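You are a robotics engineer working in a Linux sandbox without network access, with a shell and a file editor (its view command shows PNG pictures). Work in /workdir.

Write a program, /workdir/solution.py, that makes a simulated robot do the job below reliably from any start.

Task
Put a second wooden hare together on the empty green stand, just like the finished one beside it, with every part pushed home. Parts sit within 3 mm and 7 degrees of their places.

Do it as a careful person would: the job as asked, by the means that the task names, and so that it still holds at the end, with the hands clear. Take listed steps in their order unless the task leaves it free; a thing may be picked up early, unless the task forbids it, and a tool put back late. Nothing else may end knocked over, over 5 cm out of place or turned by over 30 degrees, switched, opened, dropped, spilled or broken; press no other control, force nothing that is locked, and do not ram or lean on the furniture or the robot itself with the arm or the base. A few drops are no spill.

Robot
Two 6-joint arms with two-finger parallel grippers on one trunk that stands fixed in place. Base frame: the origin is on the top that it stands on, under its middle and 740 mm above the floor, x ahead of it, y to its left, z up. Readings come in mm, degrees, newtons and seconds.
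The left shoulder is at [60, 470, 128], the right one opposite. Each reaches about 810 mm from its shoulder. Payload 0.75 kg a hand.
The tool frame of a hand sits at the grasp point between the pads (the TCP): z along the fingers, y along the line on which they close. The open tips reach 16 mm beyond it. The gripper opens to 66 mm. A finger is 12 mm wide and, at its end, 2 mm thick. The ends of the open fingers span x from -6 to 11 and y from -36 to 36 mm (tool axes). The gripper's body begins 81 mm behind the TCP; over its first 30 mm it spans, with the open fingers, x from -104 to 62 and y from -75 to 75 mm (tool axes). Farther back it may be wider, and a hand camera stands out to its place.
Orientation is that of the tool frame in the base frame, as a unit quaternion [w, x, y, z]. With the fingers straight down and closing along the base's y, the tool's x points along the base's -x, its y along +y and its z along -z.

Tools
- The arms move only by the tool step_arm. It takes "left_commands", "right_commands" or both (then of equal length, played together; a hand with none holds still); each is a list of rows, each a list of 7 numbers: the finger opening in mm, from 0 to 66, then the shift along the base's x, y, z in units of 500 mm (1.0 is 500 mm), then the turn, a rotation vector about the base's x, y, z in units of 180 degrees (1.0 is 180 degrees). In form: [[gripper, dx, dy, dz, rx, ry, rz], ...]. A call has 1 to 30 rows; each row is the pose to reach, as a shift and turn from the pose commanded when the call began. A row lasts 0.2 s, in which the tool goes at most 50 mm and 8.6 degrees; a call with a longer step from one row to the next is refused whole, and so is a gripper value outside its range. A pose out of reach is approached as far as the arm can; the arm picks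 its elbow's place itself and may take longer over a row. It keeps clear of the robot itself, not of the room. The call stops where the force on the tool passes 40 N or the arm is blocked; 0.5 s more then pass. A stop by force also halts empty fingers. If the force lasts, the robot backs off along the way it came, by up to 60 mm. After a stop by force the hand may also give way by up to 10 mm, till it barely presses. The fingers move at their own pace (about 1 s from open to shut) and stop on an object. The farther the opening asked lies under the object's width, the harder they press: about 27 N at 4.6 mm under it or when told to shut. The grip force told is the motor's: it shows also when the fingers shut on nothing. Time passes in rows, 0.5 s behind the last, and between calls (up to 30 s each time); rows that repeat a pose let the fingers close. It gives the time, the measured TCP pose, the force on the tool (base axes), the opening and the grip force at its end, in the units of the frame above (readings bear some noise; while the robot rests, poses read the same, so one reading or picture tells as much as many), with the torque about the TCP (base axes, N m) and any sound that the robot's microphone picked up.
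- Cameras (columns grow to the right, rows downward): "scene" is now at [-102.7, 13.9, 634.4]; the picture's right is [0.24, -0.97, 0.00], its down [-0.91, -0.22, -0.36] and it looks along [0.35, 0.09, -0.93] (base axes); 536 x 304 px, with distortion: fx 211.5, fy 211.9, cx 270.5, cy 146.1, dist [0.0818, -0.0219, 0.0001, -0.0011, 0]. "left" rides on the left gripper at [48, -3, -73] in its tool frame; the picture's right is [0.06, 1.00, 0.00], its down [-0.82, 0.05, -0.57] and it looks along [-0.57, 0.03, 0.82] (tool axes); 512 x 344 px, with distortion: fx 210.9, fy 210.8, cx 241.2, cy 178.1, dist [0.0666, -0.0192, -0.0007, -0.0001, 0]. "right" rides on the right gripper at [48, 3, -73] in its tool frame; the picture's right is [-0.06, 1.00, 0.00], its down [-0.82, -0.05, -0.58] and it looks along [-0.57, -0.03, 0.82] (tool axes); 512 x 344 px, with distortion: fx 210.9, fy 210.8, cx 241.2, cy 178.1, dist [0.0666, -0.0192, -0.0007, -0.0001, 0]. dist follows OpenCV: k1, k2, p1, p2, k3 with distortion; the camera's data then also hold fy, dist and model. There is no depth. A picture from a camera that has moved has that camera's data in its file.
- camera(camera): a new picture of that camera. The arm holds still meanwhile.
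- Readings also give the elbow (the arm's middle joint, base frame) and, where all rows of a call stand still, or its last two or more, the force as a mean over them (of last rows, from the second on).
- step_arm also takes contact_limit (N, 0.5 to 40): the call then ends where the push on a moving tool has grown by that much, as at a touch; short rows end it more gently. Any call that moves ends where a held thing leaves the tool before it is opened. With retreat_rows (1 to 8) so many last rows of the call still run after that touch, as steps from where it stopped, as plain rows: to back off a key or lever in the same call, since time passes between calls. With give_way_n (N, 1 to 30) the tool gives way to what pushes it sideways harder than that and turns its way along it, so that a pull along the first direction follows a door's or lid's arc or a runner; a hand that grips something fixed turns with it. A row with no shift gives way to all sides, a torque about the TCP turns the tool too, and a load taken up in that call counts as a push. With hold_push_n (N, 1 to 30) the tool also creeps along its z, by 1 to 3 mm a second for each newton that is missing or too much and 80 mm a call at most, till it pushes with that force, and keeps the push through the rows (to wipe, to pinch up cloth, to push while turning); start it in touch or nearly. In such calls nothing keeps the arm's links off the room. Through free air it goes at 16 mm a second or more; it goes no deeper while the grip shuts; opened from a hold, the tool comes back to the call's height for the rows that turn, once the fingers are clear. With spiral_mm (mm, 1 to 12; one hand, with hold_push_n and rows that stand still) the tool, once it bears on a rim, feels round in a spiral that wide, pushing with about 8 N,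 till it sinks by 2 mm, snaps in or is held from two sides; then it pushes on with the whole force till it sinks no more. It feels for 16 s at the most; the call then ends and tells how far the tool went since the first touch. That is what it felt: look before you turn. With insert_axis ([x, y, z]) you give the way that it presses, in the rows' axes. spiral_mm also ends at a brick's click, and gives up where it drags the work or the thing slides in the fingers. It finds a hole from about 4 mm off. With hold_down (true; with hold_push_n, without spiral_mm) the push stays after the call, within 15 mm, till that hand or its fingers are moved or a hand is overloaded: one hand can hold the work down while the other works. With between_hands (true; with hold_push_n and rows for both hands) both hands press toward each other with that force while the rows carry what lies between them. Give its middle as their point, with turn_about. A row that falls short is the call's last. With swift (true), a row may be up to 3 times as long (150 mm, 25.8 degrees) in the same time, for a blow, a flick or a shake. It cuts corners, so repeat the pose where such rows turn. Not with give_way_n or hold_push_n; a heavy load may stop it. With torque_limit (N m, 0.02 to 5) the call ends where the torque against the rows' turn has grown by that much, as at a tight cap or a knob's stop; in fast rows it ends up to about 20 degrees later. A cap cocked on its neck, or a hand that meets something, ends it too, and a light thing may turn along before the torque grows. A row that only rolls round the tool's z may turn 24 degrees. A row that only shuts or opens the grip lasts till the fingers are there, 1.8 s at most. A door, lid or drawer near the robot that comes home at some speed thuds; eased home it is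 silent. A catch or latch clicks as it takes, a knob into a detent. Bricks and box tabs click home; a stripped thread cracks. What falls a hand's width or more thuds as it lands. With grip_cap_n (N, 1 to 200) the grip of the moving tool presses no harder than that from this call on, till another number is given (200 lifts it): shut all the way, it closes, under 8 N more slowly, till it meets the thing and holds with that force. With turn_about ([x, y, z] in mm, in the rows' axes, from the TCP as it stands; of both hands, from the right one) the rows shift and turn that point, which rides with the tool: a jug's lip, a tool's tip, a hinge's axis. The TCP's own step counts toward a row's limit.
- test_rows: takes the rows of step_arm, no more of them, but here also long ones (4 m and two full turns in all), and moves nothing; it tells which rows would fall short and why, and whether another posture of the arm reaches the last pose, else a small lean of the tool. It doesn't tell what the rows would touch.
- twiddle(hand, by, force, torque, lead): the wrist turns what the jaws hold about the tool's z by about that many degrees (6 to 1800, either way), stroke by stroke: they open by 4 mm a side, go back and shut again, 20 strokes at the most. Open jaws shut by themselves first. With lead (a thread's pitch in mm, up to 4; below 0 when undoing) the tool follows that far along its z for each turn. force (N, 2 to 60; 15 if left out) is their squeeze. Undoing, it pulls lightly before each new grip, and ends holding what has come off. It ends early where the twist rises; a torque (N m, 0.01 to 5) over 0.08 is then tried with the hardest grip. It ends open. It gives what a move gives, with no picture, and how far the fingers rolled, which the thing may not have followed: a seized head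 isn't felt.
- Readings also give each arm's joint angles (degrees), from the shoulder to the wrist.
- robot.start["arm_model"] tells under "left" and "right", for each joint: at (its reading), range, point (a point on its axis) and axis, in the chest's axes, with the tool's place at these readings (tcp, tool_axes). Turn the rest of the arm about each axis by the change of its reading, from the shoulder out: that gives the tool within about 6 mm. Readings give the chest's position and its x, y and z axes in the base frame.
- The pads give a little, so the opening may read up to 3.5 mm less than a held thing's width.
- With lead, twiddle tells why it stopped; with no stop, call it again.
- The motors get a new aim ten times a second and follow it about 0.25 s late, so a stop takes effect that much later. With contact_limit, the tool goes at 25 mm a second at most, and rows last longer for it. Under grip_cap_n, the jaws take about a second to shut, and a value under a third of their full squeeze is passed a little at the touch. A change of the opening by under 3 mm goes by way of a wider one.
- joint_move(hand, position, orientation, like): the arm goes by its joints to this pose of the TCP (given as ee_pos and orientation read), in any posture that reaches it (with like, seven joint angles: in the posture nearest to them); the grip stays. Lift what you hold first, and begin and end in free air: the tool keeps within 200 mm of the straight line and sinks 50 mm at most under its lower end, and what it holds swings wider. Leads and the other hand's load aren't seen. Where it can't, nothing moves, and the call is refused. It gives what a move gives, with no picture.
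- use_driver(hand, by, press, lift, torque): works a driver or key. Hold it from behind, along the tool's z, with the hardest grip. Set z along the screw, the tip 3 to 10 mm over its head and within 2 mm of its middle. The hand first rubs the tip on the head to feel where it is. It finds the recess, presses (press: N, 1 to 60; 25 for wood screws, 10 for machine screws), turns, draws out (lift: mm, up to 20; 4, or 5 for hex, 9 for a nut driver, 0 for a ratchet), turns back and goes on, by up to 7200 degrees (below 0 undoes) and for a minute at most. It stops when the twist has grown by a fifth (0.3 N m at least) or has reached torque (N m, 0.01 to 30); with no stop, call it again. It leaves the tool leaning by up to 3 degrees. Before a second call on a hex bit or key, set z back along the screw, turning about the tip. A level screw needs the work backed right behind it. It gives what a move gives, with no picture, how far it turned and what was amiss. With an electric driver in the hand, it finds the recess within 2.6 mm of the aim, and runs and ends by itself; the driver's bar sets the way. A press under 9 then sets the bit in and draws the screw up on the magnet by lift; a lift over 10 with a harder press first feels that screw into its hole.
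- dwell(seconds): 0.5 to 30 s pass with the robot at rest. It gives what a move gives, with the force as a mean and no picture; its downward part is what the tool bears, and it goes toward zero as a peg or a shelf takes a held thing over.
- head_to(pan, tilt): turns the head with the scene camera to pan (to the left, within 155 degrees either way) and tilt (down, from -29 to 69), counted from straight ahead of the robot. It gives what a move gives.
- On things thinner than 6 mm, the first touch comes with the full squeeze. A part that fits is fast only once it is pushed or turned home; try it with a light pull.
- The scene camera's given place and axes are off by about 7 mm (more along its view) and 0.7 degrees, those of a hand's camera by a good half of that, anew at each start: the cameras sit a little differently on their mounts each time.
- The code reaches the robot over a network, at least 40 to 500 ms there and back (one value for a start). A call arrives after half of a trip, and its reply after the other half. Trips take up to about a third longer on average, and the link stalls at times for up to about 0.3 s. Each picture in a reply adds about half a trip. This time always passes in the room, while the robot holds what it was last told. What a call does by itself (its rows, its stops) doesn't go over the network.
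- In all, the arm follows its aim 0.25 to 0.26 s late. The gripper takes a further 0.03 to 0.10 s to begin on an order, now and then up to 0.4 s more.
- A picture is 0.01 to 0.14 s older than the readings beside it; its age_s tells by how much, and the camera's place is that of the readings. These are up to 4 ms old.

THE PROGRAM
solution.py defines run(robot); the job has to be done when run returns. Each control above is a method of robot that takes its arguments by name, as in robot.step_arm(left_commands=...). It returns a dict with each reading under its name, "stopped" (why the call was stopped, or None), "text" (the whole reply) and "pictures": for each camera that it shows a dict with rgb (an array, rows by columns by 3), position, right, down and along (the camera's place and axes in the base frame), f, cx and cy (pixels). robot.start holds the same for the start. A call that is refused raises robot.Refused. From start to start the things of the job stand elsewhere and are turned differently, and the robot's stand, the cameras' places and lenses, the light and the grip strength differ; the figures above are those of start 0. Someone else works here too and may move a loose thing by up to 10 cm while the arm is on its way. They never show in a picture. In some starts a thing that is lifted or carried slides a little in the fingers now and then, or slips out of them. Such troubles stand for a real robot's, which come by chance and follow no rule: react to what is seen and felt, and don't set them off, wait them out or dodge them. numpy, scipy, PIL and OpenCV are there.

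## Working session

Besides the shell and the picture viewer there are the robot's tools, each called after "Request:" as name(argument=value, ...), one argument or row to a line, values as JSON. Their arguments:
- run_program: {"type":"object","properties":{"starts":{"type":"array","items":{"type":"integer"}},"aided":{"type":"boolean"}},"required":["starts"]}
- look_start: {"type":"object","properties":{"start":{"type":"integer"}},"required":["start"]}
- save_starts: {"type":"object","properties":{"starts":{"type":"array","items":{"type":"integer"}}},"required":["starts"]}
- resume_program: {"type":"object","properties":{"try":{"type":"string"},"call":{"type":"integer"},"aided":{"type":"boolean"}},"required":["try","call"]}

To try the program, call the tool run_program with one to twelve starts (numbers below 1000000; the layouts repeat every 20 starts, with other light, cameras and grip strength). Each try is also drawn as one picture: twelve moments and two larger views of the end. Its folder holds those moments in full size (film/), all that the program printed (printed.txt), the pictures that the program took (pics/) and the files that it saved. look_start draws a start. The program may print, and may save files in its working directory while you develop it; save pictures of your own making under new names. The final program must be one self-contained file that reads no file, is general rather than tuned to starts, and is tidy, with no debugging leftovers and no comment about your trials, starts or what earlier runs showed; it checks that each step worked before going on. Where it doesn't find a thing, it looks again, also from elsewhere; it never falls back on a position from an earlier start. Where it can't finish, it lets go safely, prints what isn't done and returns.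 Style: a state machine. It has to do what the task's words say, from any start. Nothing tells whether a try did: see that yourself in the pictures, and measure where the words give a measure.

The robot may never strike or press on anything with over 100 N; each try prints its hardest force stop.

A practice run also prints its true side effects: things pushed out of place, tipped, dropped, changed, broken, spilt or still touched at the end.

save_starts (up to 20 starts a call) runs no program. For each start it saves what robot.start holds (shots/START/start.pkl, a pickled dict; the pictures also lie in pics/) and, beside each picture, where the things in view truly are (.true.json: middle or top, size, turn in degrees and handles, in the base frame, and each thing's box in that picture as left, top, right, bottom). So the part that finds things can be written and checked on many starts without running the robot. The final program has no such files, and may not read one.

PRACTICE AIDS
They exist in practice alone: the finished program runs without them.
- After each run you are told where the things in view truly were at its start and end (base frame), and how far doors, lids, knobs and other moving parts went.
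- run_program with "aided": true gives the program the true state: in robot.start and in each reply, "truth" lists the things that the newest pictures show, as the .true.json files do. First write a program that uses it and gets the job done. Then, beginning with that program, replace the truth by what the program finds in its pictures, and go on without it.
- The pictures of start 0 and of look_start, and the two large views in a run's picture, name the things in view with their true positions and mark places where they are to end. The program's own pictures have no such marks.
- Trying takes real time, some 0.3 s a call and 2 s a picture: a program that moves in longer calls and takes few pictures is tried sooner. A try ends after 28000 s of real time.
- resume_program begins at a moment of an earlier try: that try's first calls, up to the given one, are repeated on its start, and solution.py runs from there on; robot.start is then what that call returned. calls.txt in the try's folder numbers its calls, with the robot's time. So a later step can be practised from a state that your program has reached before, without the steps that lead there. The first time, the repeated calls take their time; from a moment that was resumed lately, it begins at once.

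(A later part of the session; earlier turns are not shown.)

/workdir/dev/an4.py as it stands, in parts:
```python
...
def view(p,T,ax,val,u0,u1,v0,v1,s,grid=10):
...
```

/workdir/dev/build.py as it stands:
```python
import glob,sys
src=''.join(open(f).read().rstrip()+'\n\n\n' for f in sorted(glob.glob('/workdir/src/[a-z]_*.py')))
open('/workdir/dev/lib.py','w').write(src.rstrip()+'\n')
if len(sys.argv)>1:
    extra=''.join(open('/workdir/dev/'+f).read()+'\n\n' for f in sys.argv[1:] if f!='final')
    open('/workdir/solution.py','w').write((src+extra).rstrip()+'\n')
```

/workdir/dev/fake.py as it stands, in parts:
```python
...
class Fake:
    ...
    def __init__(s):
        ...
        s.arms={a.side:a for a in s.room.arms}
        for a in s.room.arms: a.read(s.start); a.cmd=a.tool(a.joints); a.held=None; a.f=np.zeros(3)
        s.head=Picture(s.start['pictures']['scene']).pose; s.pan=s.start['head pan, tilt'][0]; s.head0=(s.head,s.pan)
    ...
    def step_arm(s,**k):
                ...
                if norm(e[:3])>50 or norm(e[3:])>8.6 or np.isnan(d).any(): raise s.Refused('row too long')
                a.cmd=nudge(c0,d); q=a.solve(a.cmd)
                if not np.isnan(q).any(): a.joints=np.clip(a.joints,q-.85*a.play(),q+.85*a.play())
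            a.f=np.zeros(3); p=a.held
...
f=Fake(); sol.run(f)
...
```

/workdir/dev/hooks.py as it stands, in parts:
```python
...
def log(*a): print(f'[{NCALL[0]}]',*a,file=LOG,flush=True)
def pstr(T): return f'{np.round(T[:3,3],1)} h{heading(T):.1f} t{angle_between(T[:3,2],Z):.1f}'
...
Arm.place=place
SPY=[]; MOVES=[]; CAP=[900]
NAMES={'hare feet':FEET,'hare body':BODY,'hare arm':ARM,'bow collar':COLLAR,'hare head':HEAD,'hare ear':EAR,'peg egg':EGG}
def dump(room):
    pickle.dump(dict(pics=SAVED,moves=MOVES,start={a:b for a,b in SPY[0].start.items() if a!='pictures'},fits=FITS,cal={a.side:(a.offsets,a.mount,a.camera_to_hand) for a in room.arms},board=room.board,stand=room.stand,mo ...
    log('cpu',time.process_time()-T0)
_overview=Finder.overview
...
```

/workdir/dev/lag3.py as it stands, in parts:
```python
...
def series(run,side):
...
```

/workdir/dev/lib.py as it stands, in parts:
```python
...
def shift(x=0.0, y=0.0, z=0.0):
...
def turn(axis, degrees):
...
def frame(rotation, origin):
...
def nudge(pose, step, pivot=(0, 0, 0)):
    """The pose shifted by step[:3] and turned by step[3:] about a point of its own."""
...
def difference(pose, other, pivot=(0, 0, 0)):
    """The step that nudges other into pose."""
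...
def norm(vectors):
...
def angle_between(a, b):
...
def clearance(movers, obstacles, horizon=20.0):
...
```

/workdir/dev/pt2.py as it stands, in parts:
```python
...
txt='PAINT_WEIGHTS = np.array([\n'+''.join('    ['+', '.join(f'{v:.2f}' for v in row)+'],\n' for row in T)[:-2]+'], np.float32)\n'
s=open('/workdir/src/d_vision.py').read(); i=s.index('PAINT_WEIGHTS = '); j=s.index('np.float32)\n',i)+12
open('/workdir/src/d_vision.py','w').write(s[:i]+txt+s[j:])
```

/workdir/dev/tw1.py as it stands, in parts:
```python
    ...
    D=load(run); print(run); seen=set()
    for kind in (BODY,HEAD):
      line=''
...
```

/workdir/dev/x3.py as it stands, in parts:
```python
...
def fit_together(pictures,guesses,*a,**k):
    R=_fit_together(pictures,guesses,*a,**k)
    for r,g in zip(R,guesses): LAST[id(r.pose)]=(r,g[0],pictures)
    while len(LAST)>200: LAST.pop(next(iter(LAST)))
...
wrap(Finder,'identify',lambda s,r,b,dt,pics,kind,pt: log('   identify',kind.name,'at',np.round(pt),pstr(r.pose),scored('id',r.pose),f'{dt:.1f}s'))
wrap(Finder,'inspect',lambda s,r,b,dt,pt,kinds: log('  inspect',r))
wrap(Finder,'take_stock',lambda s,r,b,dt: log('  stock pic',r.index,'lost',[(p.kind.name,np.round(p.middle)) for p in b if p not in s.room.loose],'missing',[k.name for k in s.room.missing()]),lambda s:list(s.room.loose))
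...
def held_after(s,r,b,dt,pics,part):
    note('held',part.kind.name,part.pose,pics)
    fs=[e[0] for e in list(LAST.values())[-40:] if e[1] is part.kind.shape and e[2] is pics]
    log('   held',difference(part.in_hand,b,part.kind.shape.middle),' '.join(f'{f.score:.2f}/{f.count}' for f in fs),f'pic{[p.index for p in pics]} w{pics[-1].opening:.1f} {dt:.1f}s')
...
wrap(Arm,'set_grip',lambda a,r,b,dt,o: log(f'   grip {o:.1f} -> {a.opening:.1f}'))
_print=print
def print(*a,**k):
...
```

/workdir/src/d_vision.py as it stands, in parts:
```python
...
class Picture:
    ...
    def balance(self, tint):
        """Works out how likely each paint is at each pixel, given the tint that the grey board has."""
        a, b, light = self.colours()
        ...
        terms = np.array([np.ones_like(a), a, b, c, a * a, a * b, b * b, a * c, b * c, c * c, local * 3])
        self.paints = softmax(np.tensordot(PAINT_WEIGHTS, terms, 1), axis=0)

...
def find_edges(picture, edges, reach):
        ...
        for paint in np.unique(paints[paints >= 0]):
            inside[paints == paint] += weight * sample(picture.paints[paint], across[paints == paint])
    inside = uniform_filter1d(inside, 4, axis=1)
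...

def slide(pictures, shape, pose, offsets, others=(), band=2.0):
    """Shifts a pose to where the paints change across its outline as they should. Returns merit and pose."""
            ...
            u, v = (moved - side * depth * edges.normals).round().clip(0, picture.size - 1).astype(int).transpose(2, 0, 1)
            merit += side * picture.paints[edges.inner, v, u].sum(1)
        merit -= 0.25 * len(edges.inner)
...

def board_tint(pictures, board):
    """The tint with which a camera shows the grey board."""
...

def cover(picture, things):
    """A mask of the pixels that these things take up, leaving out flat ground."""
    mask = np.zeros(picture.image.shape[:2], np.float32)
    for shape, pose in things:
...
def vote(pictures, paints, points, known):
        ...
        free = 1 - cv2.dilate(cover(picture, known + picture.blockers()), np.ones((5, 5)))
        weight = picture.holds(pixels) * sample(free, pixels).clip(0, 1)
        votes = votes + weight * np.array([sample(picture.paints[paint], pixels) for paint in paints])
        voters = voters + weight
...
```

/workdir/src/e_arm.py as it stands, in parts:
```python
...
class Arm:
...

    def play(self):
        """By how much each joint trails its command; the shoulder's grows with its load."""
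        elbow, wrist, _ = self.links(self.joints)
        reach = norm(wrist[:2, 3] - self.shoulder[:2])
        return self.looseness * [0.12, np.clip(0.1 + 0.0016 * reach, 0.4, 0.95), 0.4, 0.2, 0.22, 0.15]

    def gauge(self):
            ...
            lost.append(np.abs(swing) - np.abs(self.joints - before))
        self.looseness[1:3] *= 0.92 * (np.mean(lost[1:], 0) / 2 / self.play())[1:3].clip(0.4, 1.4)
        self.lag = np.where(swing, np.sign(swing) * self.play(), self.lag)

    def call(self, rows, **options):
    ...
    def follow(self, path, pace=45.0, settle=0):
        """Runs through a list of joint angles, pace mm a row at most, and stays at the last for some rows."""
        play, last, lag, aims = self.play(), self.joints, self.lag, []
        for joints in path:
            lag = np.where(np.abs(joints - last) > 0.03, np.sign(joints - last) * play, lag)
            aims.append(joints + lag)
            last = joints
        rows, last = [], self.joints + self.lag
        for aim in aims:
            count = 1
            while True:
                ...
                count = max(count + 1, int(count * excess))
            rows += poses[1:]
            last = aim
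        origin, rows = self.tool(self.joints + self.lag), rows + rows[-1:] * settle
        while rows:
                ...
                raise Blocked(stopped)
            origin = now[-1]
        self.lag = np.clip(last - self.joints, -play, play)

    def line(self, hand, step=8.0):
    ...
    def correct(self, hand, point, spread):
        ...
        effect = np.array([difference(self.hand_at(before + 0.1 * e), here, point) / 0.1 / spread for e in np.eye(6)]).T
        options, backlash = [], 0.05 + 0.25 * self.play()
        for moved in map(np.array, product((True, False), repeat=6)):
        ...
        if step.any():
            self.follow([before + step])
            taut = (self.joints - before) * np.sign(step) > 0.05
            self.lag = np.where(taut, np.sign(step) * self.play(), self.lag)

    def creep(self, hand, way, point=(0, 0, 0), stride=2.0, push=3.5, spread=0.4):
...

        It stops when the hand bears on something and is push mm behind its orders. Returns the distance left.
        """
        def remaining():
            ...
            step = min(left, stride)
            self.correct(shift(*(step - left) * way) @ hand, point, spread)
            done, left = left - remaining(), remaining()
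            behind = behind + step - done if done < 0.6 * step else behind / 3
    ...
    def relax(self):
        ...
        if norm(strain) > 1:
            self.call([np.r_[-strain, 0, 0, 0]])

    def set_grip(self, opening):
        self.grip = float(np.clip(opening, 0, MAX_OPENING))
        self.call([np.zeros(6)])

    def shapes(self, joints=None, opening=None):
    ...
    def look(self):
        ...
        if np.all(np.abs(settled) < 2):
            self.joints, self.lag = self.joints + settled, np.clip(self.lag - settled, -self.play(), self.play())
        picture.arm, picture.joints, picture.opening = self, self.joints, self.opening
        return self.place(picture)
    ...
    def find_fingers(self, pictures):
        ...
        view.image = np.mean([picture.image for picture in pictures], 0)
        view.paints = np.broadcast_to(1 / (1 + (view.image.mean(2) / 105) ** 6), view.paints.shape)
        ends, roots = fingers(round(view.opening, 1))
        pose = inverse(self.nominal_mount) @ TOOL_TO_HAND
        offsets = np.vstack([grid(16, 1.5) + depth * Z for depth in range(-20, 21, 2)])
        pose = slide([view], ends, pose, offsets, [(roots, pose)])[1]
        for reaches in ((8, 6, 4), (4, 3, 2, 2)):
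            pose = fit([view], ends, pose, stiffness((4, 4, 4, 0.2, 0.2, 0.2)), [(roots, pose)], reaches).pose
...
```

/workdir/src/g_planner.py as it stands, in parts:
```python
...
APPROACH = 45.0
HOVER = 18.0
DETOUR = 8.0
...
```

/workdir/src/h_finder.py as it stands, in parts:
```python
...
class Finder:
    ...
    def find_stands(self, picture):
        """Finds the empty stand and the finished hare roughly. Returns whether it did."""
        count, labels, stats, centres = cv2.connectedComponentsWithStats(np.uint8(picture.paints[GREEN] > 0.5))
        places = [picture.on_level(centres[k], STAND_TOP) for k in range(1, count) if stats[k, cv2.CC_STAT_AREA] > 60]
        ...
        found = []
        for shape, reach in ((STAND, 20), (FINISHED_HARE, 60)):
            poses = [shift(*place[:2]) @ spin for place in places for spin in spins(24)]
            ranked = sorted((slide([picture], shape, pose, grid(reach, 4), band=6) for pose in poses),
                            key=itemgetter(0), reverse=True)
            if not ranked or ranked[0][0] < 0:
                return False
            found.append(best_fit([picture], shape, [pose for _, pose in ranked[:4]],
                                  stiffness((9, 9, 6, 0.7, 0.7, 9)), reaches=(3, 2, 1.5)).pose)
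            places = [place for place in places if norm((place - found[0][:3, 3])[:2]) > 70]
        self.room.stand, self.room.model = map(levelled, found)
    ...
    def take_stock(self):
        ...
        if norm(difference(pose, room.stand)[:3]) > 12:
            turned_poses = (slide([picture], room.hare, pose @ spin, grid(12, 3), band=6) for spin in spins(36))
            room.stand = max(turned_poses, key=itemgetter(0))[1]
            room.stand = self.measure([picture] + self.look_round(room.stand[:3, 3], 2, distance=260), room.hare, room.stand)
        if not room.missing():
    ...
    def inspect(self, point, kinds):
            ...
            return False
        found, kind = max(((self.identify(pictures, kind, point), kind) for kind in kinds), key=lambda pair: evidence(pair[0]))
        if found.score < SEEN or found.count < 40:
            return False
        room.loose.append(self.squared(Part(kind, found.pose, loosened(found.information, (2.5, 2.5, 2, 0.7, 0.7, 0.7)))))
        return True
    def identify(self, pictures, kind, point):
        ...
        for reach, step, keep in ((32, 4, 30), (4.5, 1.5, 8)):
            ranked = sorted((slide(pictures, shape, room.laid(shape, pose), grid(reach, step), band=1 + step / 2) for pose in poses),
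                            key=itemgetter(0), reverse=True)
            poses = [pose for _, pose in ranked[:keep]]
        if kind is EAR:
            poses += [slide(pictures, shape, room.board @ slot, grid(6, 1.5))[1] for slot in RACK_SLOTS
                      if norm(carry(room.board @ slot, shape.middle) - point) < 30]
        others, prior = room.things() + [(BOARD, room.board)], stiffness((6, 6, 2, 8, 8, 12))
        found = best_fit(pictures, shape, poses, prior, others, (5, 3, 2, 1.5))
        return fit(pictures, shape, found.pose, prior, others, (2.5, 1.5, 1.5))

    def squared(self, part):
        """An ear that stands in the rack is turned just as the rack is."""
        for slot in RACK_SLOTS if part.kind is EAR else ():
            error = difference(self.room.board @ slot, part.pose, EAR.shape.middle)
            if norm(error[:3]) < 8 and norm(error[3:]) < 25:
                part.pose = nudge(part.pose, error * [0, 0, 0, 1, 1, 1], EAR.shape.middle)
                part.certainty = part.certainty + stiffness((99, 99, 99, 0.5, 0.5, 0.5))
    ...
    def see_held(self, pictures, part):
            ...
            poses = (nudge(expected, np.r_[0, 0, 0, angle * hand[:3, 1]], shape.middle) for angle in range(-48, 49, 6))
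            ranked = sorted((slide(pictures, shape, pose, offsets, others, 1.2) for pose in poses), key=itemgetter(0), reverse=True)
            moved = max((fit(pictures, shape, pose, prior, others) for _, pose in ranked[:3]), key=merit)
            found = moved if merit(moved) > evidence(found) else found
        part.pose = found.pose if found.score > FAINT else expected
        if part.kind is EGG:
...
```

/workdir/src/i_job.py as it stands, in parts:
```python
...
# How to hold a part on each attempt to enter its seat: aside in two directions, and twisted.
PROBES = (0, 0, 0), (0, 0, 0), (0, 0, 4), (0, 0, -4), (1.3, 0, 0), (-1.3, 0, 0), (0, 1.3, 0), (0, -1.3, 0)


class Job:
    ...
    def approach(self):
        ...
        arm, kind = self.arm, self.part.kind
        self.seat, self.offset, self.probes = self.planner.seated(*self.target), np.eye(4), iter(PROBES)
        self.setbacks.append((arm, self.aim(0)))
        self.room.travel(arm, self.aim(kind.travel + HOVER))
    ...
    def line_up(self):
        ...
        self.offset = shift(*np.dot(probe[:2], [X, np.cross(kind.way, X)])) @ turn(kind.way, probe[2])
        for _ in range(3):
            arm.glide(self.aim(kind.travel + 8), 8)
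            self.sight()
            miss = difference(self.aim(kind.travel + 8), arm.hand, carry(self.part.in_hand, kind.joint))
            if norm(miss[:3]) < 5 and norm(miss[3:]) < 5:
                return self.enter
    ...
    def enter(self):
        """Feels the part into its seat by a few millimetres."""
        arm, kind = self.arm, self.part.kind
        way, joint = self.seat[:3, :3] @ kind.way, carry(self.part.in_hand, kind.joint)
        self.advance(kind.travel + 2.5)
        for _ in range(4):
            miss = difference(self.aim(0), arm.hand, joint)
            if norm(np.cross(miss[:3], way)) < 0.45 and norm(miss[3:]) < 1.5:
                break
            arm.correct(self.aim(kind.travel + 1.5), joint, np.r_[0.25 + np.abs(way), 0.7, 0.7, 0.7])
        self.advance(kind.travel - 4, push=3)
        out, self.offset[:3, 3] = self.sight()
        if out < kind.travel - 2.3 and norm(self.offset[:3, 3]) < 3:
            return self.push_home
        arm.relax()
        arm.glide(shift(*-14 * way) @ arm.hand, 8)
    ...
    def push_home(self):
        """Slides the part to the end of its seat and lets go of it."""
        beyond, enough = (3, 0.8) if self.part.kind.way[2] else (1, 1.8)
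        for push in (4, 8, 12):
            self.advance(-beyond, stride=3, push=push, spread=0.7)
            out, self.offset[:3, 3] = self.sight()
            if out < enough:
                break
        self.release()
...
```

View /workdir/v/a.png

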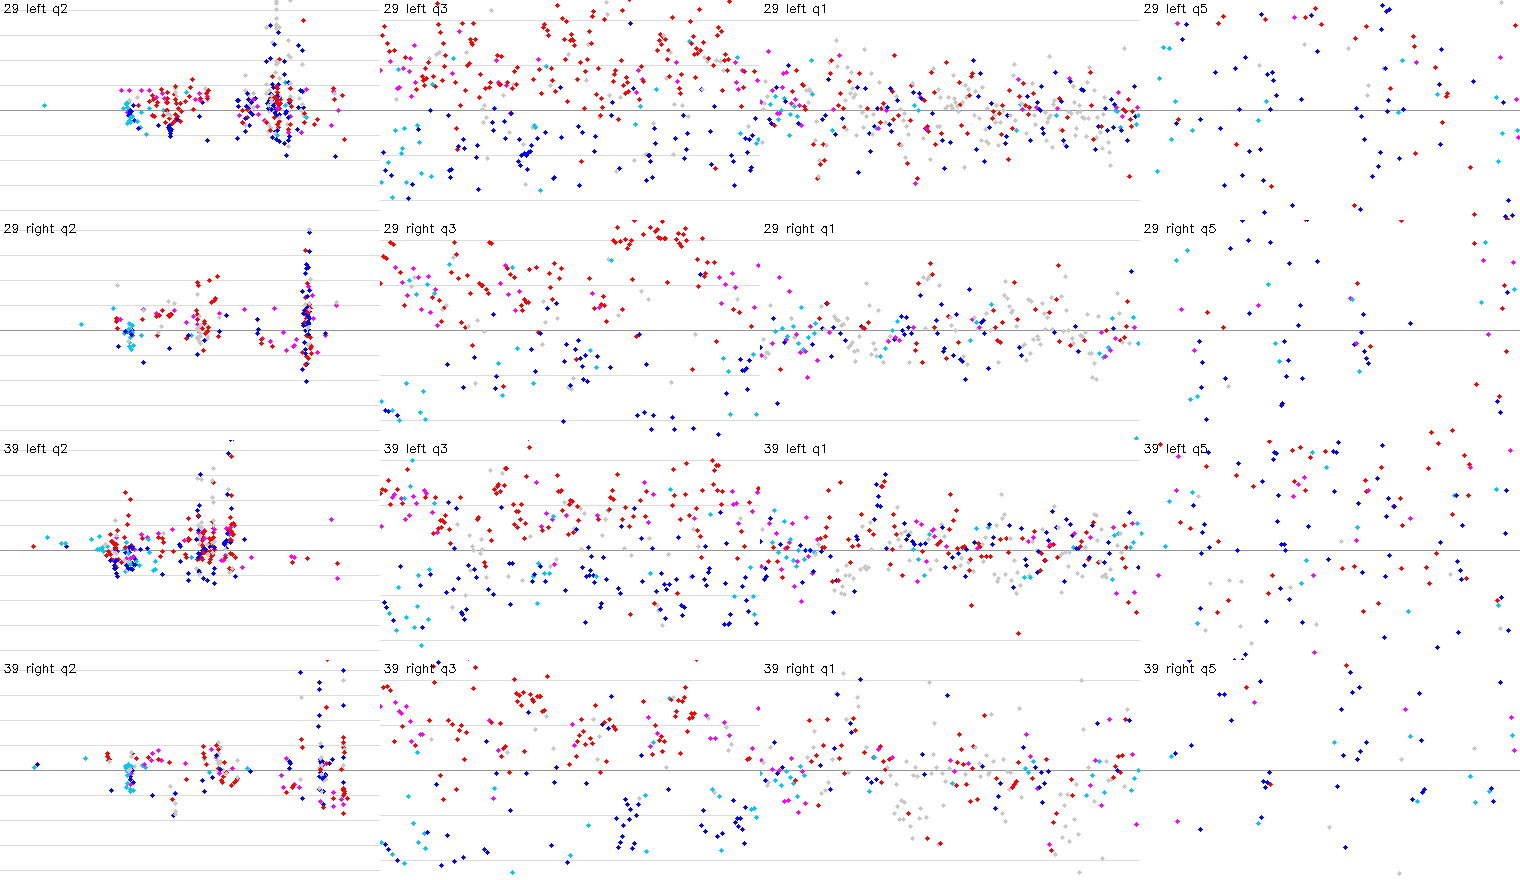

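```bash
cd /workdir/dev; export OMP_NUM_THREADS=1; cat > lag4.py <<'E'
from lag3 import *
for run in ('019_start29','019_start39'):
  D=pickle.load(open(f'/workdir/runs/{run}/dump.pkl','rb')); M={n:r for n,k,r in D['moves']}
  for side in ('left','right'):
    a,U=series(run,side); U=[r for r in U if abs(r['F'][2])<3.5]
    JF=[];JM=[]
    for r in U:
        J=np.array([difference(a.tool(r['q']+.1*e),r['T'])/.1 for e in np.eye(6)]); J[:,:3]*=57.3/1000
        JF.append(-J[:,:3]@M[r['n']][side+'_force']); JM.append(-J[:,3:]@M[r['n']][side+'_moment'])
    JF,JM=np.array(JF),np.array(JM); dq=np.array([r['dq'] for r in U]); line=f'{run[-2:]} {side[0]}'
    for j in (0,1,2,4):
        m=np.abs(dq[:,j])>.2; s=np.sign(dq[m,j]); A=np.c_[JF[m,j],JM[m,j],np.ones(m.sum())]; c=np.linalg.lstsq(A,s,rcond=None)[0]
        line+=f' | q{j+1} c{c[:2]} acc {np.mean(np.sign(A@c)==s):.2f}'
        if j==1: A=np.c_[JF[m],JM[m],np.ones(m.sum())]; c=np.linalg.lstsq(A,s,rcond=None)[0]; line+=f' all {np.mean(np.sign(A@c)==s):.2f}'
    print(line, np.std([M[r['n']][side+'_moment'] for r in U],0))
E
python lag4.py
```

```text
29 l | q1 c[ 0.32 -4.43] acc 0.58 | q2 c[ 0.19 -1.86] acc 0.64 all 0.94 | q3 c[ 0.67 -1.09] acc 0.94 | q5 c[-0.11  7.34] acc 0.94 [0.09 0.06 0.04]
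29 r | q1 c[ 0.12 -2.08] acc 0.60 | q2 c[ 0.19 -2.36] acc 0.74 all 0.97 | q3 c[0.58 0.51] acc 0.93 | q5 c[0.03 6.83] acc 0.95 [0.1  0.07 0.04]
39 l | q1 c[-0.28 -2.16] acc 0.47 | q2 c[0.65 0.63] acc 0.59 all 0.94 | q3 c[ 0.66 -1.01] acc 0.93 | q5 c[0.04 8.9 ] acc 0.91 [0.07 0.06 0.04]
39 r | q1 c[0.19 0.01] acc 0.54 | q2 c[-0.12 -1.86] acc 0.68 all 0.94 | q3 c[ 0.59 -0.57] acc 0.94 | q5 c[0.03 7.17] acc 0.91 [0.09 0.06 0.04]
```

```bash
cd /workdir; cp -r src dev/src_019; export OMP_NUM_THREADS=1; python - <<'E'
def edit(p,*pairs):
    p='src/'+p; s=open(p).read()
    for a,b in zip(pairs[::2],pairs[1::2]):
        assert s.count(a)==1,(p,a,s.count(a)); s=s.replace(a,b)
    open(p,'w').write(s)
open('dev/ed.py','w').write('''def edit(p,*pairs):
    p='/workdir/src/'+p; s=open(p).read()
    for a,b in zip(pairs[::2],pairs[1::2]):
        assert s.count(a)==1,(p,a,s.count(a)); s=s.replace(a,b)
    open(p,'w').write(s)
''')
edit('d_vision.py',
'''        """Works out how likely each paint is at each pixel, given the tint that the grey board has."""''',
'''        """Works out how likely each paint is at each pixel, from 0 to 255, given the tint that the grey board has."""''',
"self.paints = softmax(np.tensordot(PAINT_WEIGHTS, terms, 1), axis=0)","self.paints = np.uint8(255 * softmax(np.tensordot(PAINT_WEIGHTS, terms, 1), axis=0))",
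"inside[paints == paint] += weight * sample(","inside[paints == paint] += weight / 255 * sample(",
"merit += side * picture.paints[edges.inner, v, u].sum(1)","merit += side / 255 * picture.paints[edges.inner, v, u].sum(1)",
"votes = votes + weight * np.array(","votes = votes + weight / 255 * np.array(",
"mask = np.zeros(picture.image.shape[:2], np.float32)","mask = np.zeros(picture.image.shape[:2], np.uint8)",
"sample(free, pixels).clip(0, 1)","sample(np.float32(free), pixels).clip(0, 1)",
'''def cover(picture, things):''','''def triangulate(pictures, paint, near, size):
    """The point in space, near a given one, at which all pictures show a patch of this paint and size."""
    points = near + np.vstack([grid(40, 4) + height * Z for height in range(-12, 70, 4)])
    votes = 1
    for picture in pictures:
        blur = size / 2 * picture.focus[0] / norm(near - picture.pose[:3, 3])
        votes = votes * sample(gaussian_filter(np.float32(picture.paints[paint]), blur), picture.pixels(points)[None])[0]
    return points[votes.argmax()]


def cover(picture, things):''',
'''def slide(pictures''','''def cloud(reach, step):
    """Offsets within reach, in all directions."""
    offsets = np.vstack([grid(reach, step) + k * step * Z for k in range(-int(reach / step), int(reach / step) + 1)])
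    return offsets[norm(offsets) <= reach]


def slide(pictures''',
'''def board_tint(''','''def shortlist(pictures, shape, poses, offsets, count, others=(), band=2.0):
    """Those poses that match the paints best, each slid to its best offset."""
    ranked = sorted((slide(pictures, shape, pose, offsets, others, band) for pose in poses), key=itemgetter(0), reverse=True)
    return [pose for _, pose in ranked[:count]]


def board_tint(''')
edit('e_arm.py',
'''    def play(self):
        """By how much each joint trails its command; the shoulder's grows with its load."""
        elbow, wrist, _ = self.links(self.joints)
        reach = norm(wrist[:2, 3] - self.shoulder[:2])
        return self.looseness * [0.12, np.clip(0.1 + 0.0016 * reach, 0.4, 0.95), 0.4, 0.2, 0.22, 0.15]
''','''    def levers(self, joints):
        """How far the upper arm and the forearm reach out."""
        shoulder, elbow = np.radians(np.cumsum(joints[1:3]))
        return UPPER_ARM @ [np.cos(shoulder), 0, np.sin(shoulder)], FOREARM * np.sin(elbow)

    def sag(self, joints):
        """By how much each joint sinks from its command under the arm's weight."""
        upper, fore = self.levers(joints)
        return np.array([0, 0.0031 * upper + 0.0017 * fore, 0.0015 * fore, 0, 0, 0])

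    def play(self, joints):
        """By how much each joint trails its command; the shoulder's grows with its load."""
        return self.looseness * [0.12, np.clip(0.1 + 0.0016 * sum(self.levers(joints)), 0.4, 0.95), 0.4, 0.2, 0.22, 0.15]
''',
'''        self.looseness[1:3] *= 0.92 * (np.mean(lost[1:], 0) / 2 / self.play())[1:3].clip(0.4, 1.4)
        self.lag = np.where(swing, np.sign(swing) * self.play(), self.lag)
''','''        self.looseness[1:3] *= 0.92 * (np.mean(lost[1:], 0) / 2 / self.play(self.joints))[1:3].clip(0.4, 1.4)
        self.lag = np.where(swing, np.sign(swing) * self.play(self.joints), self.lag)
''',
'''        play, last, lag, aims = self.play(), self.joints, self.lag, []
        for joints in path:
            lag = np.where(np.abs(joints - last) > 0.03, np.sign(joints - last) * play, lag)
            aims.append(joints + lag)
            last = joints
        rows, last = [], self.joints + self.lag
        for aim in aims:
''','''        aims = [self.joints + self.lag - self.sag(self.joints)]
        for last, joints in zip([self.joints, *path], path):
            self.lag = np.where(np.abs(joints - last) > 0.03, np.sign(joints - last) * self.play(joints), self.lag)
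            aims.append(joints + self.lag - self.sag(joints))
        rows = []
        for last, aim in zip(aims, aims[1:]):
''',
'''            rows += poses[1:]
            last = aim
        origin, rows = self.tool(self.joints + self.lag), rows''','''            rows += poses[1:]
        origin, rows = self.tool(aims[0]), rows''',
'''            origin = now[-1]
        self.lag = np.clip(last - self.joints, -play, play)
''','''            origin = now[-1]
''',
"0.05 + 0.25 * self.play()","0.05 + 0.25 * self.play(before)",
'''            self.follow([before + step])
            taut = (self.joints - before) * np.sign(step) > 0.05
            self.lag = np.where(taut, np.sign(step) * self.play(), self.lag)
''','''            self.follow([before + step])
''',
'''        It stops when the hand bears on something and is push mm behind its orders. Returns the distance left.
''','''        A hand that is held up only pushes straight on, till it is push mm behind its orders. Returns the distance left.
''',
'''            self.correct(shift(*(step - left) * way) @ hand, point, spread)
''','''            self.correct(shift(*step * way) @ self.hand if behind > 1 else shift(*(step - left) * way) @ hand, point, spread)
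''',
'''            self.call([np.r_[-strain, 0, 0, 0]])
''','''            self.call([np.r_[-strain, 0, 0, 0]])
        height = self.hand[2, 3]
        for _ in range(6):
            if self.force[2] > 4.5 and self.hand[2, 3] < height + 0.6:
                self.call([np.r_[2.5 * Z, 0, 0, 0]])
''',
"            self.joints, self.lag = self.joints + settled, np.clip(self.lag - settled, -self.play(), self.play())\n","            self.joints = self.joints + settled\n",
"np.broadcast_to(1 / (1 + (view.image.mean(2) / 105) ** 6), view.paints.shape)","np.broadcast_to(np.uint8(255 / (1 + (view.image.mean(2) / 105) ** 6)), view.paints.shape)",
'''        offsets = np.vstack([grid(16, 1.5) + depth * Z for depth in range(-20, 21, 2)])
        pose = slide([view], ends, pose, offsets, [(roots, pose)])[1]
''','''        pose = shortlist([view], ends, [shift(z=depth) @ pose for depth in range(-20, 21, 2)], grid(16, 1.5), 1)[0]
''')
edit('h_finder.py',
"picture.paints[GREEN] > 0.5","picture.paints[GREEN] > 127",
'''        for shape, reach in ((STAND, 20), (FINISHED_HARE, 60)):
            poses = [shift(*place[:2]) @ spin for place in places for spin in spins(24)]
            ranked = sorted((slide([picture], shape, pose, grid(reach, 4), band=6) for pose in poses),
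                            key=itemgetter(0), reverse=True)
            if not ranked or ranked[0][0] < 0:
                return False
            found.append(best_fit([picture], shape, [pose for _, pose in ranked[:4]],
                                  stiffness((9, 9, 6, 0.7, 0.7, 9)), reaches=(3, 2, 1.5)).pose)
''','''        for shape, reach in ((STAND, 20), (FINISHED_HARE, 60)):
            poses = [shift(*place[:2]) @ spin for place in places for spin in spins(24)]
            poses = shortlist([picture], shape, poses, grid(reach, 4), 4, band=6)
            if not poses or slide([picture], shape, poses[0], grid(4, 4), band=6)[0] < 0:
                return False
            found.append(best_fit([picture], shape, poses, stiffness((9, 9, 6, 0.7, 0.7, 9)), reaches=(3, 2, 1.5)).pose)
''',
'''            turned_poses = (slide([picture], room.hare, pose @ spin, grid(12, 3), band=6) for spin in spins(36))
            room.stand = max(turned_poses, key=itemgetter(0))[1]
''','''            room.stand = shortlist([picture], room.hare, [pose @ spin for spin in spins(36)], grid(12, 3), 1, band=6)[0]
''',
'''        found, kind = max(((self.identify(pictures, kind, point), kind) for kind in kinds), key=lambda pair: evidence(pair[0]))
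        if found.score < SEEN or found.count < 40:
            return False
''','''        options = [(self.identify(pictures, kind, point), kind) for kind in kinds]
        found, kind = max(options, key=lambda option: evidence(option[0]))
        for other in kinds if FAINT < found.score < PLAIN and len(pictures) > 1 else ():
            propped = self.identify_propped(pictures, other, point)
            if propped.score > 0.3 and evidence(propped) > evidence(found) + 10:
                found, kind = propped, other
        if found.score < SEEN or found.count < 40:
            return False
''',
'''            ranked = sorted((slide(pictures, shape, room.laid(shape, pose), grid(reach, step), band=1 + step / 2) for pose in poses),
                            key=itemgetter(0), reverse=True)
            poses = [pose for _, pose in ranked[:keep]]
''','''            poses = shortlist(pictures, shape, [room.laid(shape, pose) for pose in poses], grid(reach, step), keep, band=1 + step / 2)
''',
'''        others, prior = room.things() + [(BOARD, room.board)], stiffness((6, 6, 2, 8, 8, 12))
        found = best_fit(pictures, shape, poses, prior, others, (5, 3, 2, 1.5))
        return fit(pictures, shape, found.pose, prior, others, (2.5, 1.5, 1.5))

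    def squared(self, part):
        """An ear that stands in the rack is turned just as the rack is."""
''','''        return self.refine(pictures, shape, poses, stiffness((6, 6, 2, 8, 8, 12)))

    def identify_propped(self, pictures, kind, point):
        """The best fit of a kind of part near a point, in any attitude in which something may prop it up."""
        shape = kind.shape
        place = shift(*triangulate(pictures, kind.paint, point, 0.7 * shape.radius))
        poses = [place @ frame(attitude, -attitude @ shape.middle) for attitude in Rotation.random(700, 0).as_matrix()]
        poses = shortlist(pictures, shape, poses, cloud(14, 4.5), 16, band=4)
        poses = [nudge(pose, np.r_[0, 0, 0, lean], shape.middle) for pose in poses for lean in cloud(12, 12)]
        found = self.refine(pictures, shape, shortlist(pictures, shape, poses, cloud(5, 2), 10), stiffness((6, 6, 6, 12, 12, 12)))
        gap = clearance([(shape, found.pose)], self.room.floor() + self.room.things())
        return found if -6 < gap < 5 else found._replace(score=0)

    def refine(self, pictures, shape, poses, prior):
        """The best fit near one of these poses, or turned from there about the shape's own axis."""
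        others = self.room.things() + [(BOARD, self.room.board)]
        for candidates in (lambda: poses, lambda: [found.pose @ spin for spin in spins(12)]):
            found = best_fit(pictures, shape, candidates(), prior, others, (5, 3, 2, 1.5))
        return fit(pictures, shape, found.pose, prior, others, (2.5, 1.5, 1.5))

    def squared(self, part):
        """The feet and the collar are alike on both faces, and an ear in the rack is turned just as the rack is."""
        if part.kind in (FEET, COLLAR) and part.pose[2, 2] < 0:
            part.pose = nudge(part.pose, np.r_[0, 0, 0, 180 * part.pose[:3, 0]], part.kind.shape.middle)
''',
'''            ranked = sorted((slide(pictures, shape, pose, offsets, others, 1.2) for pose in poses), key=itemgetter(0), reverse=True)
            moved = max((fit(pictures, shape, pose, prior, others) for _, pose in ranked[:3]), key=merit)
            found = moved if merit(moved) > evidence(found) else found
''','''            moved = max((fit(pictures, shape, pose, prior, others) for pose in shortlist(pictures, shape, poses, offsets, 3, others, 1.2)),
                        key=merit)
            found = moved if merit(moved) > evidence(found) else found
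        if part.kind in (BODY, HEAD):
            backward = fit(pictures, shape, found.pose @ turn(Z, 180), prior, others)
            found = backward if evidence(backward) > evidence(found) + 10 else found
''')
edit('h_finder.py','''        for candidates in (lambda: poses, lambda: [found.pose @ spin for spin in spins(12)]):
            found = best_fit(pictures, shape, candidates(), prior, others, (5, 3, 2, 1.5))
''','''        found = best_fit(pictures, shape, poses, prior, others, (5, 3, 2, 1.5))
        found = best_fit(pictures, shape, [found.pose @ spin for spin in spins(12)], prior, others, (5, 3, 2, 1.5))
''')
edit('i_job.py',
'''PROBES = (0, 0, 0), (0, 0, 0), (0, 0, 4), (0, 0, -4), (1.3, 0, 0), (-1.3, 0, 0), (0, 1.3, 0), (0, -1.3, 0)
''','''PROBES = (0, 0, 0), (0, 0, 0), (1.2, 0, 0), (-1.2, 0, 0), (0, 1.2, 0), (0, -1.2, 0), (0, 0, 4), (0, 0, -4)
EGG_PROBES = (0, 0, 0), (0, 0, 0), (0, 0, 0), (0, 0, 4), (0, 0, -4), (0, 0, 0), (0, 0, 8), (0, 0, -8)
''',
"self.seat, self.offset, self.probes = self.planner.seated(*self.target), np.eye(4), iter(PROBES)\n",
"self.seat, self.offset = self.planner.seated(*self.target), np.eye(4)\n        self.probes = iter(EGG_PROBES if kind is EGG else PROBES)\n",
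'''        """Feels the part into its seat by a few millimetres."""''','''        """Centres the part on its seat, and feels it in by a few millimetres."""''',
'''        self.advance(kind.travel + 2.5)
        for _ in range(4):
            miss =''','''        self.advance(kind.travel + 3)
        for step in range(8):
            if step % 3 == 0:
                self.sight()
            miss =''',
'''            arm.correct(self.aim(kind.travel + 1.5), joint, np.r_[0.25 + np.abs(way), 0.7, 0.7, 0.7])
        self.advance(kind.travel - 4, push=3)
        out, self.offset[:3, 3] = self.sight()
        if out < kind.travel - 2.3 and norm(self.offset[:3, 3]) < 3:
            return self.push_home
''','''            arm.correct(self.aim(kind.travel + 2), joint, np.r_[0.25 + np.abs(way), 0.7, 0.7, 0.7])
        for _ in range(2):
            self.advance(kind.travel - 4, push=3)
            out, self.offset[:3, 3] = self.sight()
            if out < kind.travel - 2.5 and norm(self.offset[:3, 3]) < 3:
                return self.push_home
            if out > kind.travel - 1.2:
                break
''',
'''        beyond, enough = (3, 0.8) if self.part.kind.way[2] else (1, 1.8)
        for push in (4, 8, 12):
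            self.advance(-beyond, stride=3, push=push, spread=0.7)
            out, self.offset[:3, 3] = self.sight()
            if out < enough:
''','''        for _ in range(3):
            self.advance(-2 if self.part.kind.way[2] else -1, stride=3, push=3, spread=0.7)
            out, self.offset[:3, 3] = self.sight()
            if out < 1.6:
''')
edit('g_planner.py',"HOVER = 18.0","HOVER = 20.0")
E
cd dev; python - <<'E'
s=open('x3.py').read()
s=s.replace("LAST[id(r.pose)]=(r,g[0],pictures)","LAST[id(r.pose)]=(r,g[0],[Idx(p.index) for p in pictures])")
s=s.replace("LAST={}","LAST={}; Idx=namedtuple('Idx','index')")
s=s.replace("and e[2] is pics]","and [p.index for p in e[2]]==[p.index for p in pics]]")
s=s.replace("wrap(Finder,'inspect'","wrap(Finder,'identify_propped',lambda s,r,b,dt,pics,kind,pt: log('   identify propped',kind.name,pstr(r.pose),scored('idp',r.pose),r.score>0,f'{dt:.1f}s'))\nwrap(Finder,'inspect'")
s=s.replace("_print=print","wrap(Room,'go',lambda s,r,b,dt,arm,goal,*m: EXTRA.setdefault('go',[]).append(difference(arm.hand,arm.hand_at(goal))))\n_print=print")
open('x3.py','w').write(s)
s=open('hooks.py').read()
s=s.replace("log('cpu',time.process_time()-T0)","import resource; log('cpu',time.process_time()-T0,'rss',resource.getrusage(0).ru_maxrss//1024)")
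open('hooks.py','w').write(s)
s=open('fake.py').read()
s=s.replace("a.play()","a.play(a.joints)").replace("q=a.solve(a.cmd)\n","q=a.solve(a.cmd); q=q+a.sag(q)\n").replace("a.cmd=a.tool(a.joints);","a.cmd=a.tool(a.joints-a.sag(a.joints));")
open('fake.py','w').write(s)
E
python build.py hooks.py x3.py; cat > idp1.py <<'E'
from ov import *
import time
from sim import FakeRobot
D=load('019_start35'); r=FakeRobot(15); room=Room([Arm(r,'left'),Arm(r,'right')]); room.stand,room.board,room.model=D['stand'],D['board'],D['model']; f=Finder(None,room)
ims=[]
for ids in ((45,46),(47,48),(62,63),(58,59)):
    P=[picture(D['pics'][i]) for i in ids]; t=time.time(); F=f.identify_propped(P,FEET,np.array([256,64,34.]))
    print(ids,F.score,F.count,carry(F.pose,FEET.shape.middle),angle_between(F.pose[:3,2],Z),round(time.time()-t,1)); ims+=[draw(p,[(FEET.shape,F.pose)],300) for p in P]
sheet(ims,4)
E
python idp1.py
```

```text
(45, 46) 0.6476461116441145 245 [252.11  71.97  42.33] 31.506431828070564 6.7
(47, 48) 0.6299856166230273 259 [252.54  70.46  43.  ] 31.384933672432073 6.6
(62, 63) 0.6560351563953393 258 [252.45  72.16  42.51] 31.17879721930167 5.0
(58, 59) 0.6771472228281922 300 [252.46  70.63  42.64] 31.03934424538205 6.5
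```

```bash
cd /workdir/dev; export OMP_NUM_THREADS=1; sed -i 's/CAP=\[900\]/CAP=[1050]/' hooks.py; python build.py hooks.py x3.py; (time python fake.py 1 2>&1 | tail -4) > /tmp/f1.txt 2>&1 & (time python fake.py 15 slip=120 2>&1 | tail -4) > /tmp/f2.txt 2>&1; wait; cat /tmp/f1.txt /tmp/f2.txt; tail -1 ../runs/fake_start1/log.txt ../runs/fake_start15/log.txt
```

```text
Not done: ear not fitted
layout 1 calls 432 t 927 unseated ['ear']

real	3m48.328s
user	3m46.068s
sys	0m1.091s
Setback: the arm slipped out of the fingers
The hare is complete.
layout 15 calls 387 t 781 unseated []

real	3m5.756s
user	3m2.820s
sys	0m1.004stail: option used in invalid context -- 1
```

```bash
cd /workdir/dev; tail -n1 ../runs/fake_start1/log.txt; tail -n1 ../runs/fake_start15/log.txt; grep -E "ear|stock" ../runs/fake_start1/log.txt | cut -c1-150 | head -40; grep -n "== choose" ../runs/fake_start1/log.txt | tail -12
```

```text
[670] cpu 225.06662929200002 rss 260
[595] cpu 181.259659524 rss 260
[55]    identify ear at [200. 178.  40.] [200.  178.   19.1] h-179.9 t0.2 0.75/98 pic[20, 21] 0.8s
[61]    identify ear at [200. 230.  40.] [199.7 229.7  19.2] h0.8 t0.2 0.72/159 pic[22, 23] 1.1s
[101]   stock pic 38 lost [] missing []
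[153]   stock pic 54 lost [] missing []
[199]   stock pic 70 lost [] missing []
[249]   stock pic 86 lost [] missing []
[296]   stock pic 102 lost [] missing []
[325]   stock pic 108 lost [] missing []
[372]   stock pic 124 lost [] missing []
[421]   stock pic 140 lost [] missing []
[468]   stock pic 156 lost [] missing []
[468]   -> ear [200.  178.   19.1] h-179.9 t0.2 left w 6 open 24 cost 0.2 0.0 z [ 0.  0. -1.]
[468] == pick t=609 cpu=137 ear
[479] == carry t=621 cpu=138 ear
[479] == approach t=621 cpu=138 ear
[484] == line_up t=633 cpu=143 ear
[487] == enter t=635 cpu=144 ear
[498] == push_home t=643 cpu=145 ear
[505] == check t=650 cpu=145 ear
[507]    judge ear 0 out -0.01 0.03/81 pic[170, 171] 0.9s
[507] == examine t=650 cpu=147 ear
[513]    judge ear 0 out -0.05 0.03/113 pic[172, 173] 0.8s
[513] == press t=664 cpu=149 ear
[516]   stock pic 174 lost [] missing ['ear']
[520]    identify ear at [200. 178.  40.] [201.6 164.3   8.7] h-94.5 t89.6 0.10/51 pic[175, 176] 0.8s
[520]   -> ear [199.8 229.7  19.2] h0.1 t0.0 left w 6 open 24 cost 0.2 0.0 z [-0. -0. -1.]
[520] == pick t=675 cpu=152 ear
[535] == carry t=690 cpu=153 ear
[535] == approach t=690 cpu=153 ear
[539] == line_up t=698 cpu=159 ear
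[542] == enter t=700 cpu=160 ear
[553] == push_home t=707 cpu=161 ear
[562] == check t=716 cpu=162 ear
[564]    judge ear 0 out -0.18 0.58/85 pic[190, 191] 0.2s
[569]   stock pic 192 lost [] missing ['ear']
[573]    identify ear at [200. 178.  40.] [198.  166.    8.3] h129.1 t90.0 0.11/49 pic[193, 194] 1.0s
[580]    identify ear at [200. 230.  40.] [195.  247.4   9.1] h-48.5 t91.3 0.14/61 pic[195, 196] 1.3s
[580]    identify propped ear [180.7 182.8  78.7] h59.6 t62.6 0.11/124 pic[195, 196] False 5.7s
[607]    identify ear at [204.  56.  34.] [249.6  54.6  25. ] h96.1 t89.6 0.53/60 pic[206, 207] 1.0s
[610]   stock pic 208 lost [] missing []
244:[322] == choose t=446 cpu=110 
293:[368] == choose t=492 cpu=118 
342:[416] == choose t=544 cpu=126 
391:[463] == choose t=598 cpu=135 
445:[513] == choose t=664 cpu=149 
497:[564] == choose t=716 cpu=163 
506:[607] == choose t=801 cpu=190 
508:[610] == choose t=806 cpu=194 
510:[612] == choose t=806 cpu=197 
512:[614] == choose t=806 cpu=201 
514:[616] == choose t=807 cpu=205 
539:[655] == choose t=884 cpu=216 
```

```bash
cd /workdir/dev; export OMP_NUM_THREADS=1; sed -e 's/(BODY,HEAD)/(EAR,)/' tw1.py > tw2.py; python tw2.py 019_start39 019_start29 019_start34 019_start35 fake_start1 | cut -c1-500; python ov.py 4 fake_start1 20b 21b 22b 23b
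```

```text
019_start39
  ear  i21:58/35 i23:48/40 l181:24/24 l182:26/26 h183:10/10 h185:56/52 h187:44/40 h189:37/33 h191:25/21 j193:54/42 l195:12/12 l196:20/20 h197:10/10 h199:15/12 h201:14/11 h203:10/7 h205:-2/-5 j207:6/-4 j211:89/46 j217:72/36
019_start29
  ear  i21:14/14 i23:41/23 l195:15/15 l196:24/24 h197:6/6 h199:41/37 h201:39/36 h203:25/21 h205:16/12 j207:49/38 l209:16/16 l210:21/21 h211:0/0 h213:1/-2 h215:7/4 h217:2/-1 h219:3/-0 h221:-1/-4 h223:-5/-8 j225:7/-3 j229:68/27 j235:67/25
019_start34
  ear  i22:27/18 i24:55/32 l174:15/15 l175:24/24 h176:13/13 h178:49/49 h180:54/54 h182:45/45 h184:26/26 h186:26/26 h188:26/26 j190:51/51 l192:32/32 l193:34/34 h194:15/15 h196:19/20 h198:20/20 h200:-5/-5 h202:-12/-12 j204:12/12 j208:42/11 j214:47/15
019_start35
  ear  i21:36/29 i23:48/40
fake_start1
  ear  i21:37/37 i23:71/52 l157:26/26 l158:37/37 h159:9/9 h161:34/42 h163:28/40 h165:30/36 h167:8/7 h169:1/2 l177:26/26 l178:36/36 h179:13/14 h181:39/35 h183:36/32 h185:32/28 h187:4/-0 h189:-1/-4 j191:16/6 i207:2/-15 j215:81/21 j221:81/22
```

View /workdir/v/a.png

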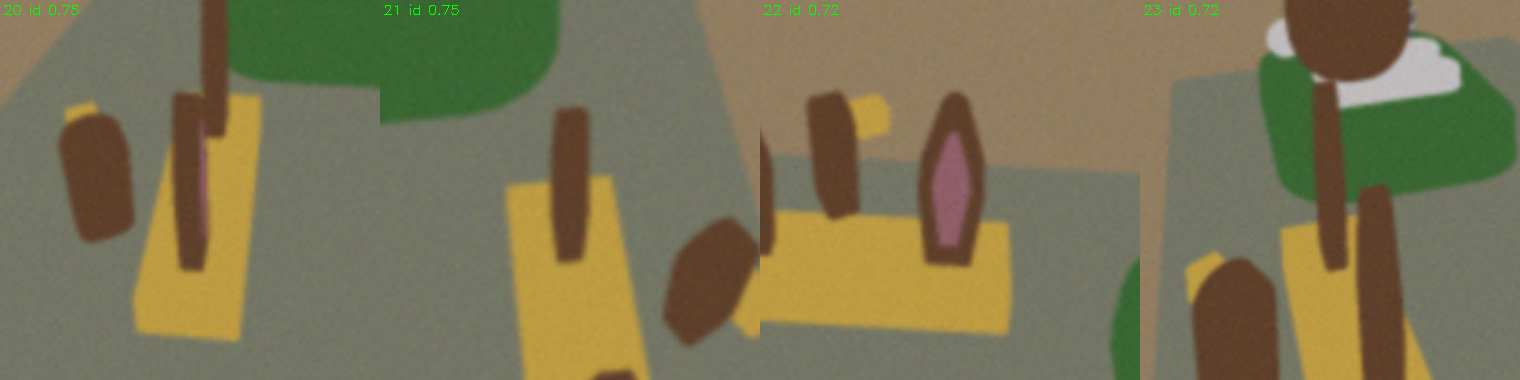

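```bash
cd /workdir/dev; export OMP_NUM_THREADS=1; python - <<'E'
from ed import edit
edit('h_finder.py','''            if norm(error[:3]) < 8 and norm(error[3:]) < 25:
''','''            if norm(error[:3]) < 8 and angle_between(part.pose[:3, 2], Z) < 20:
''')
E
python build.py hooks.py x3.py
```

```text
(no output)
```

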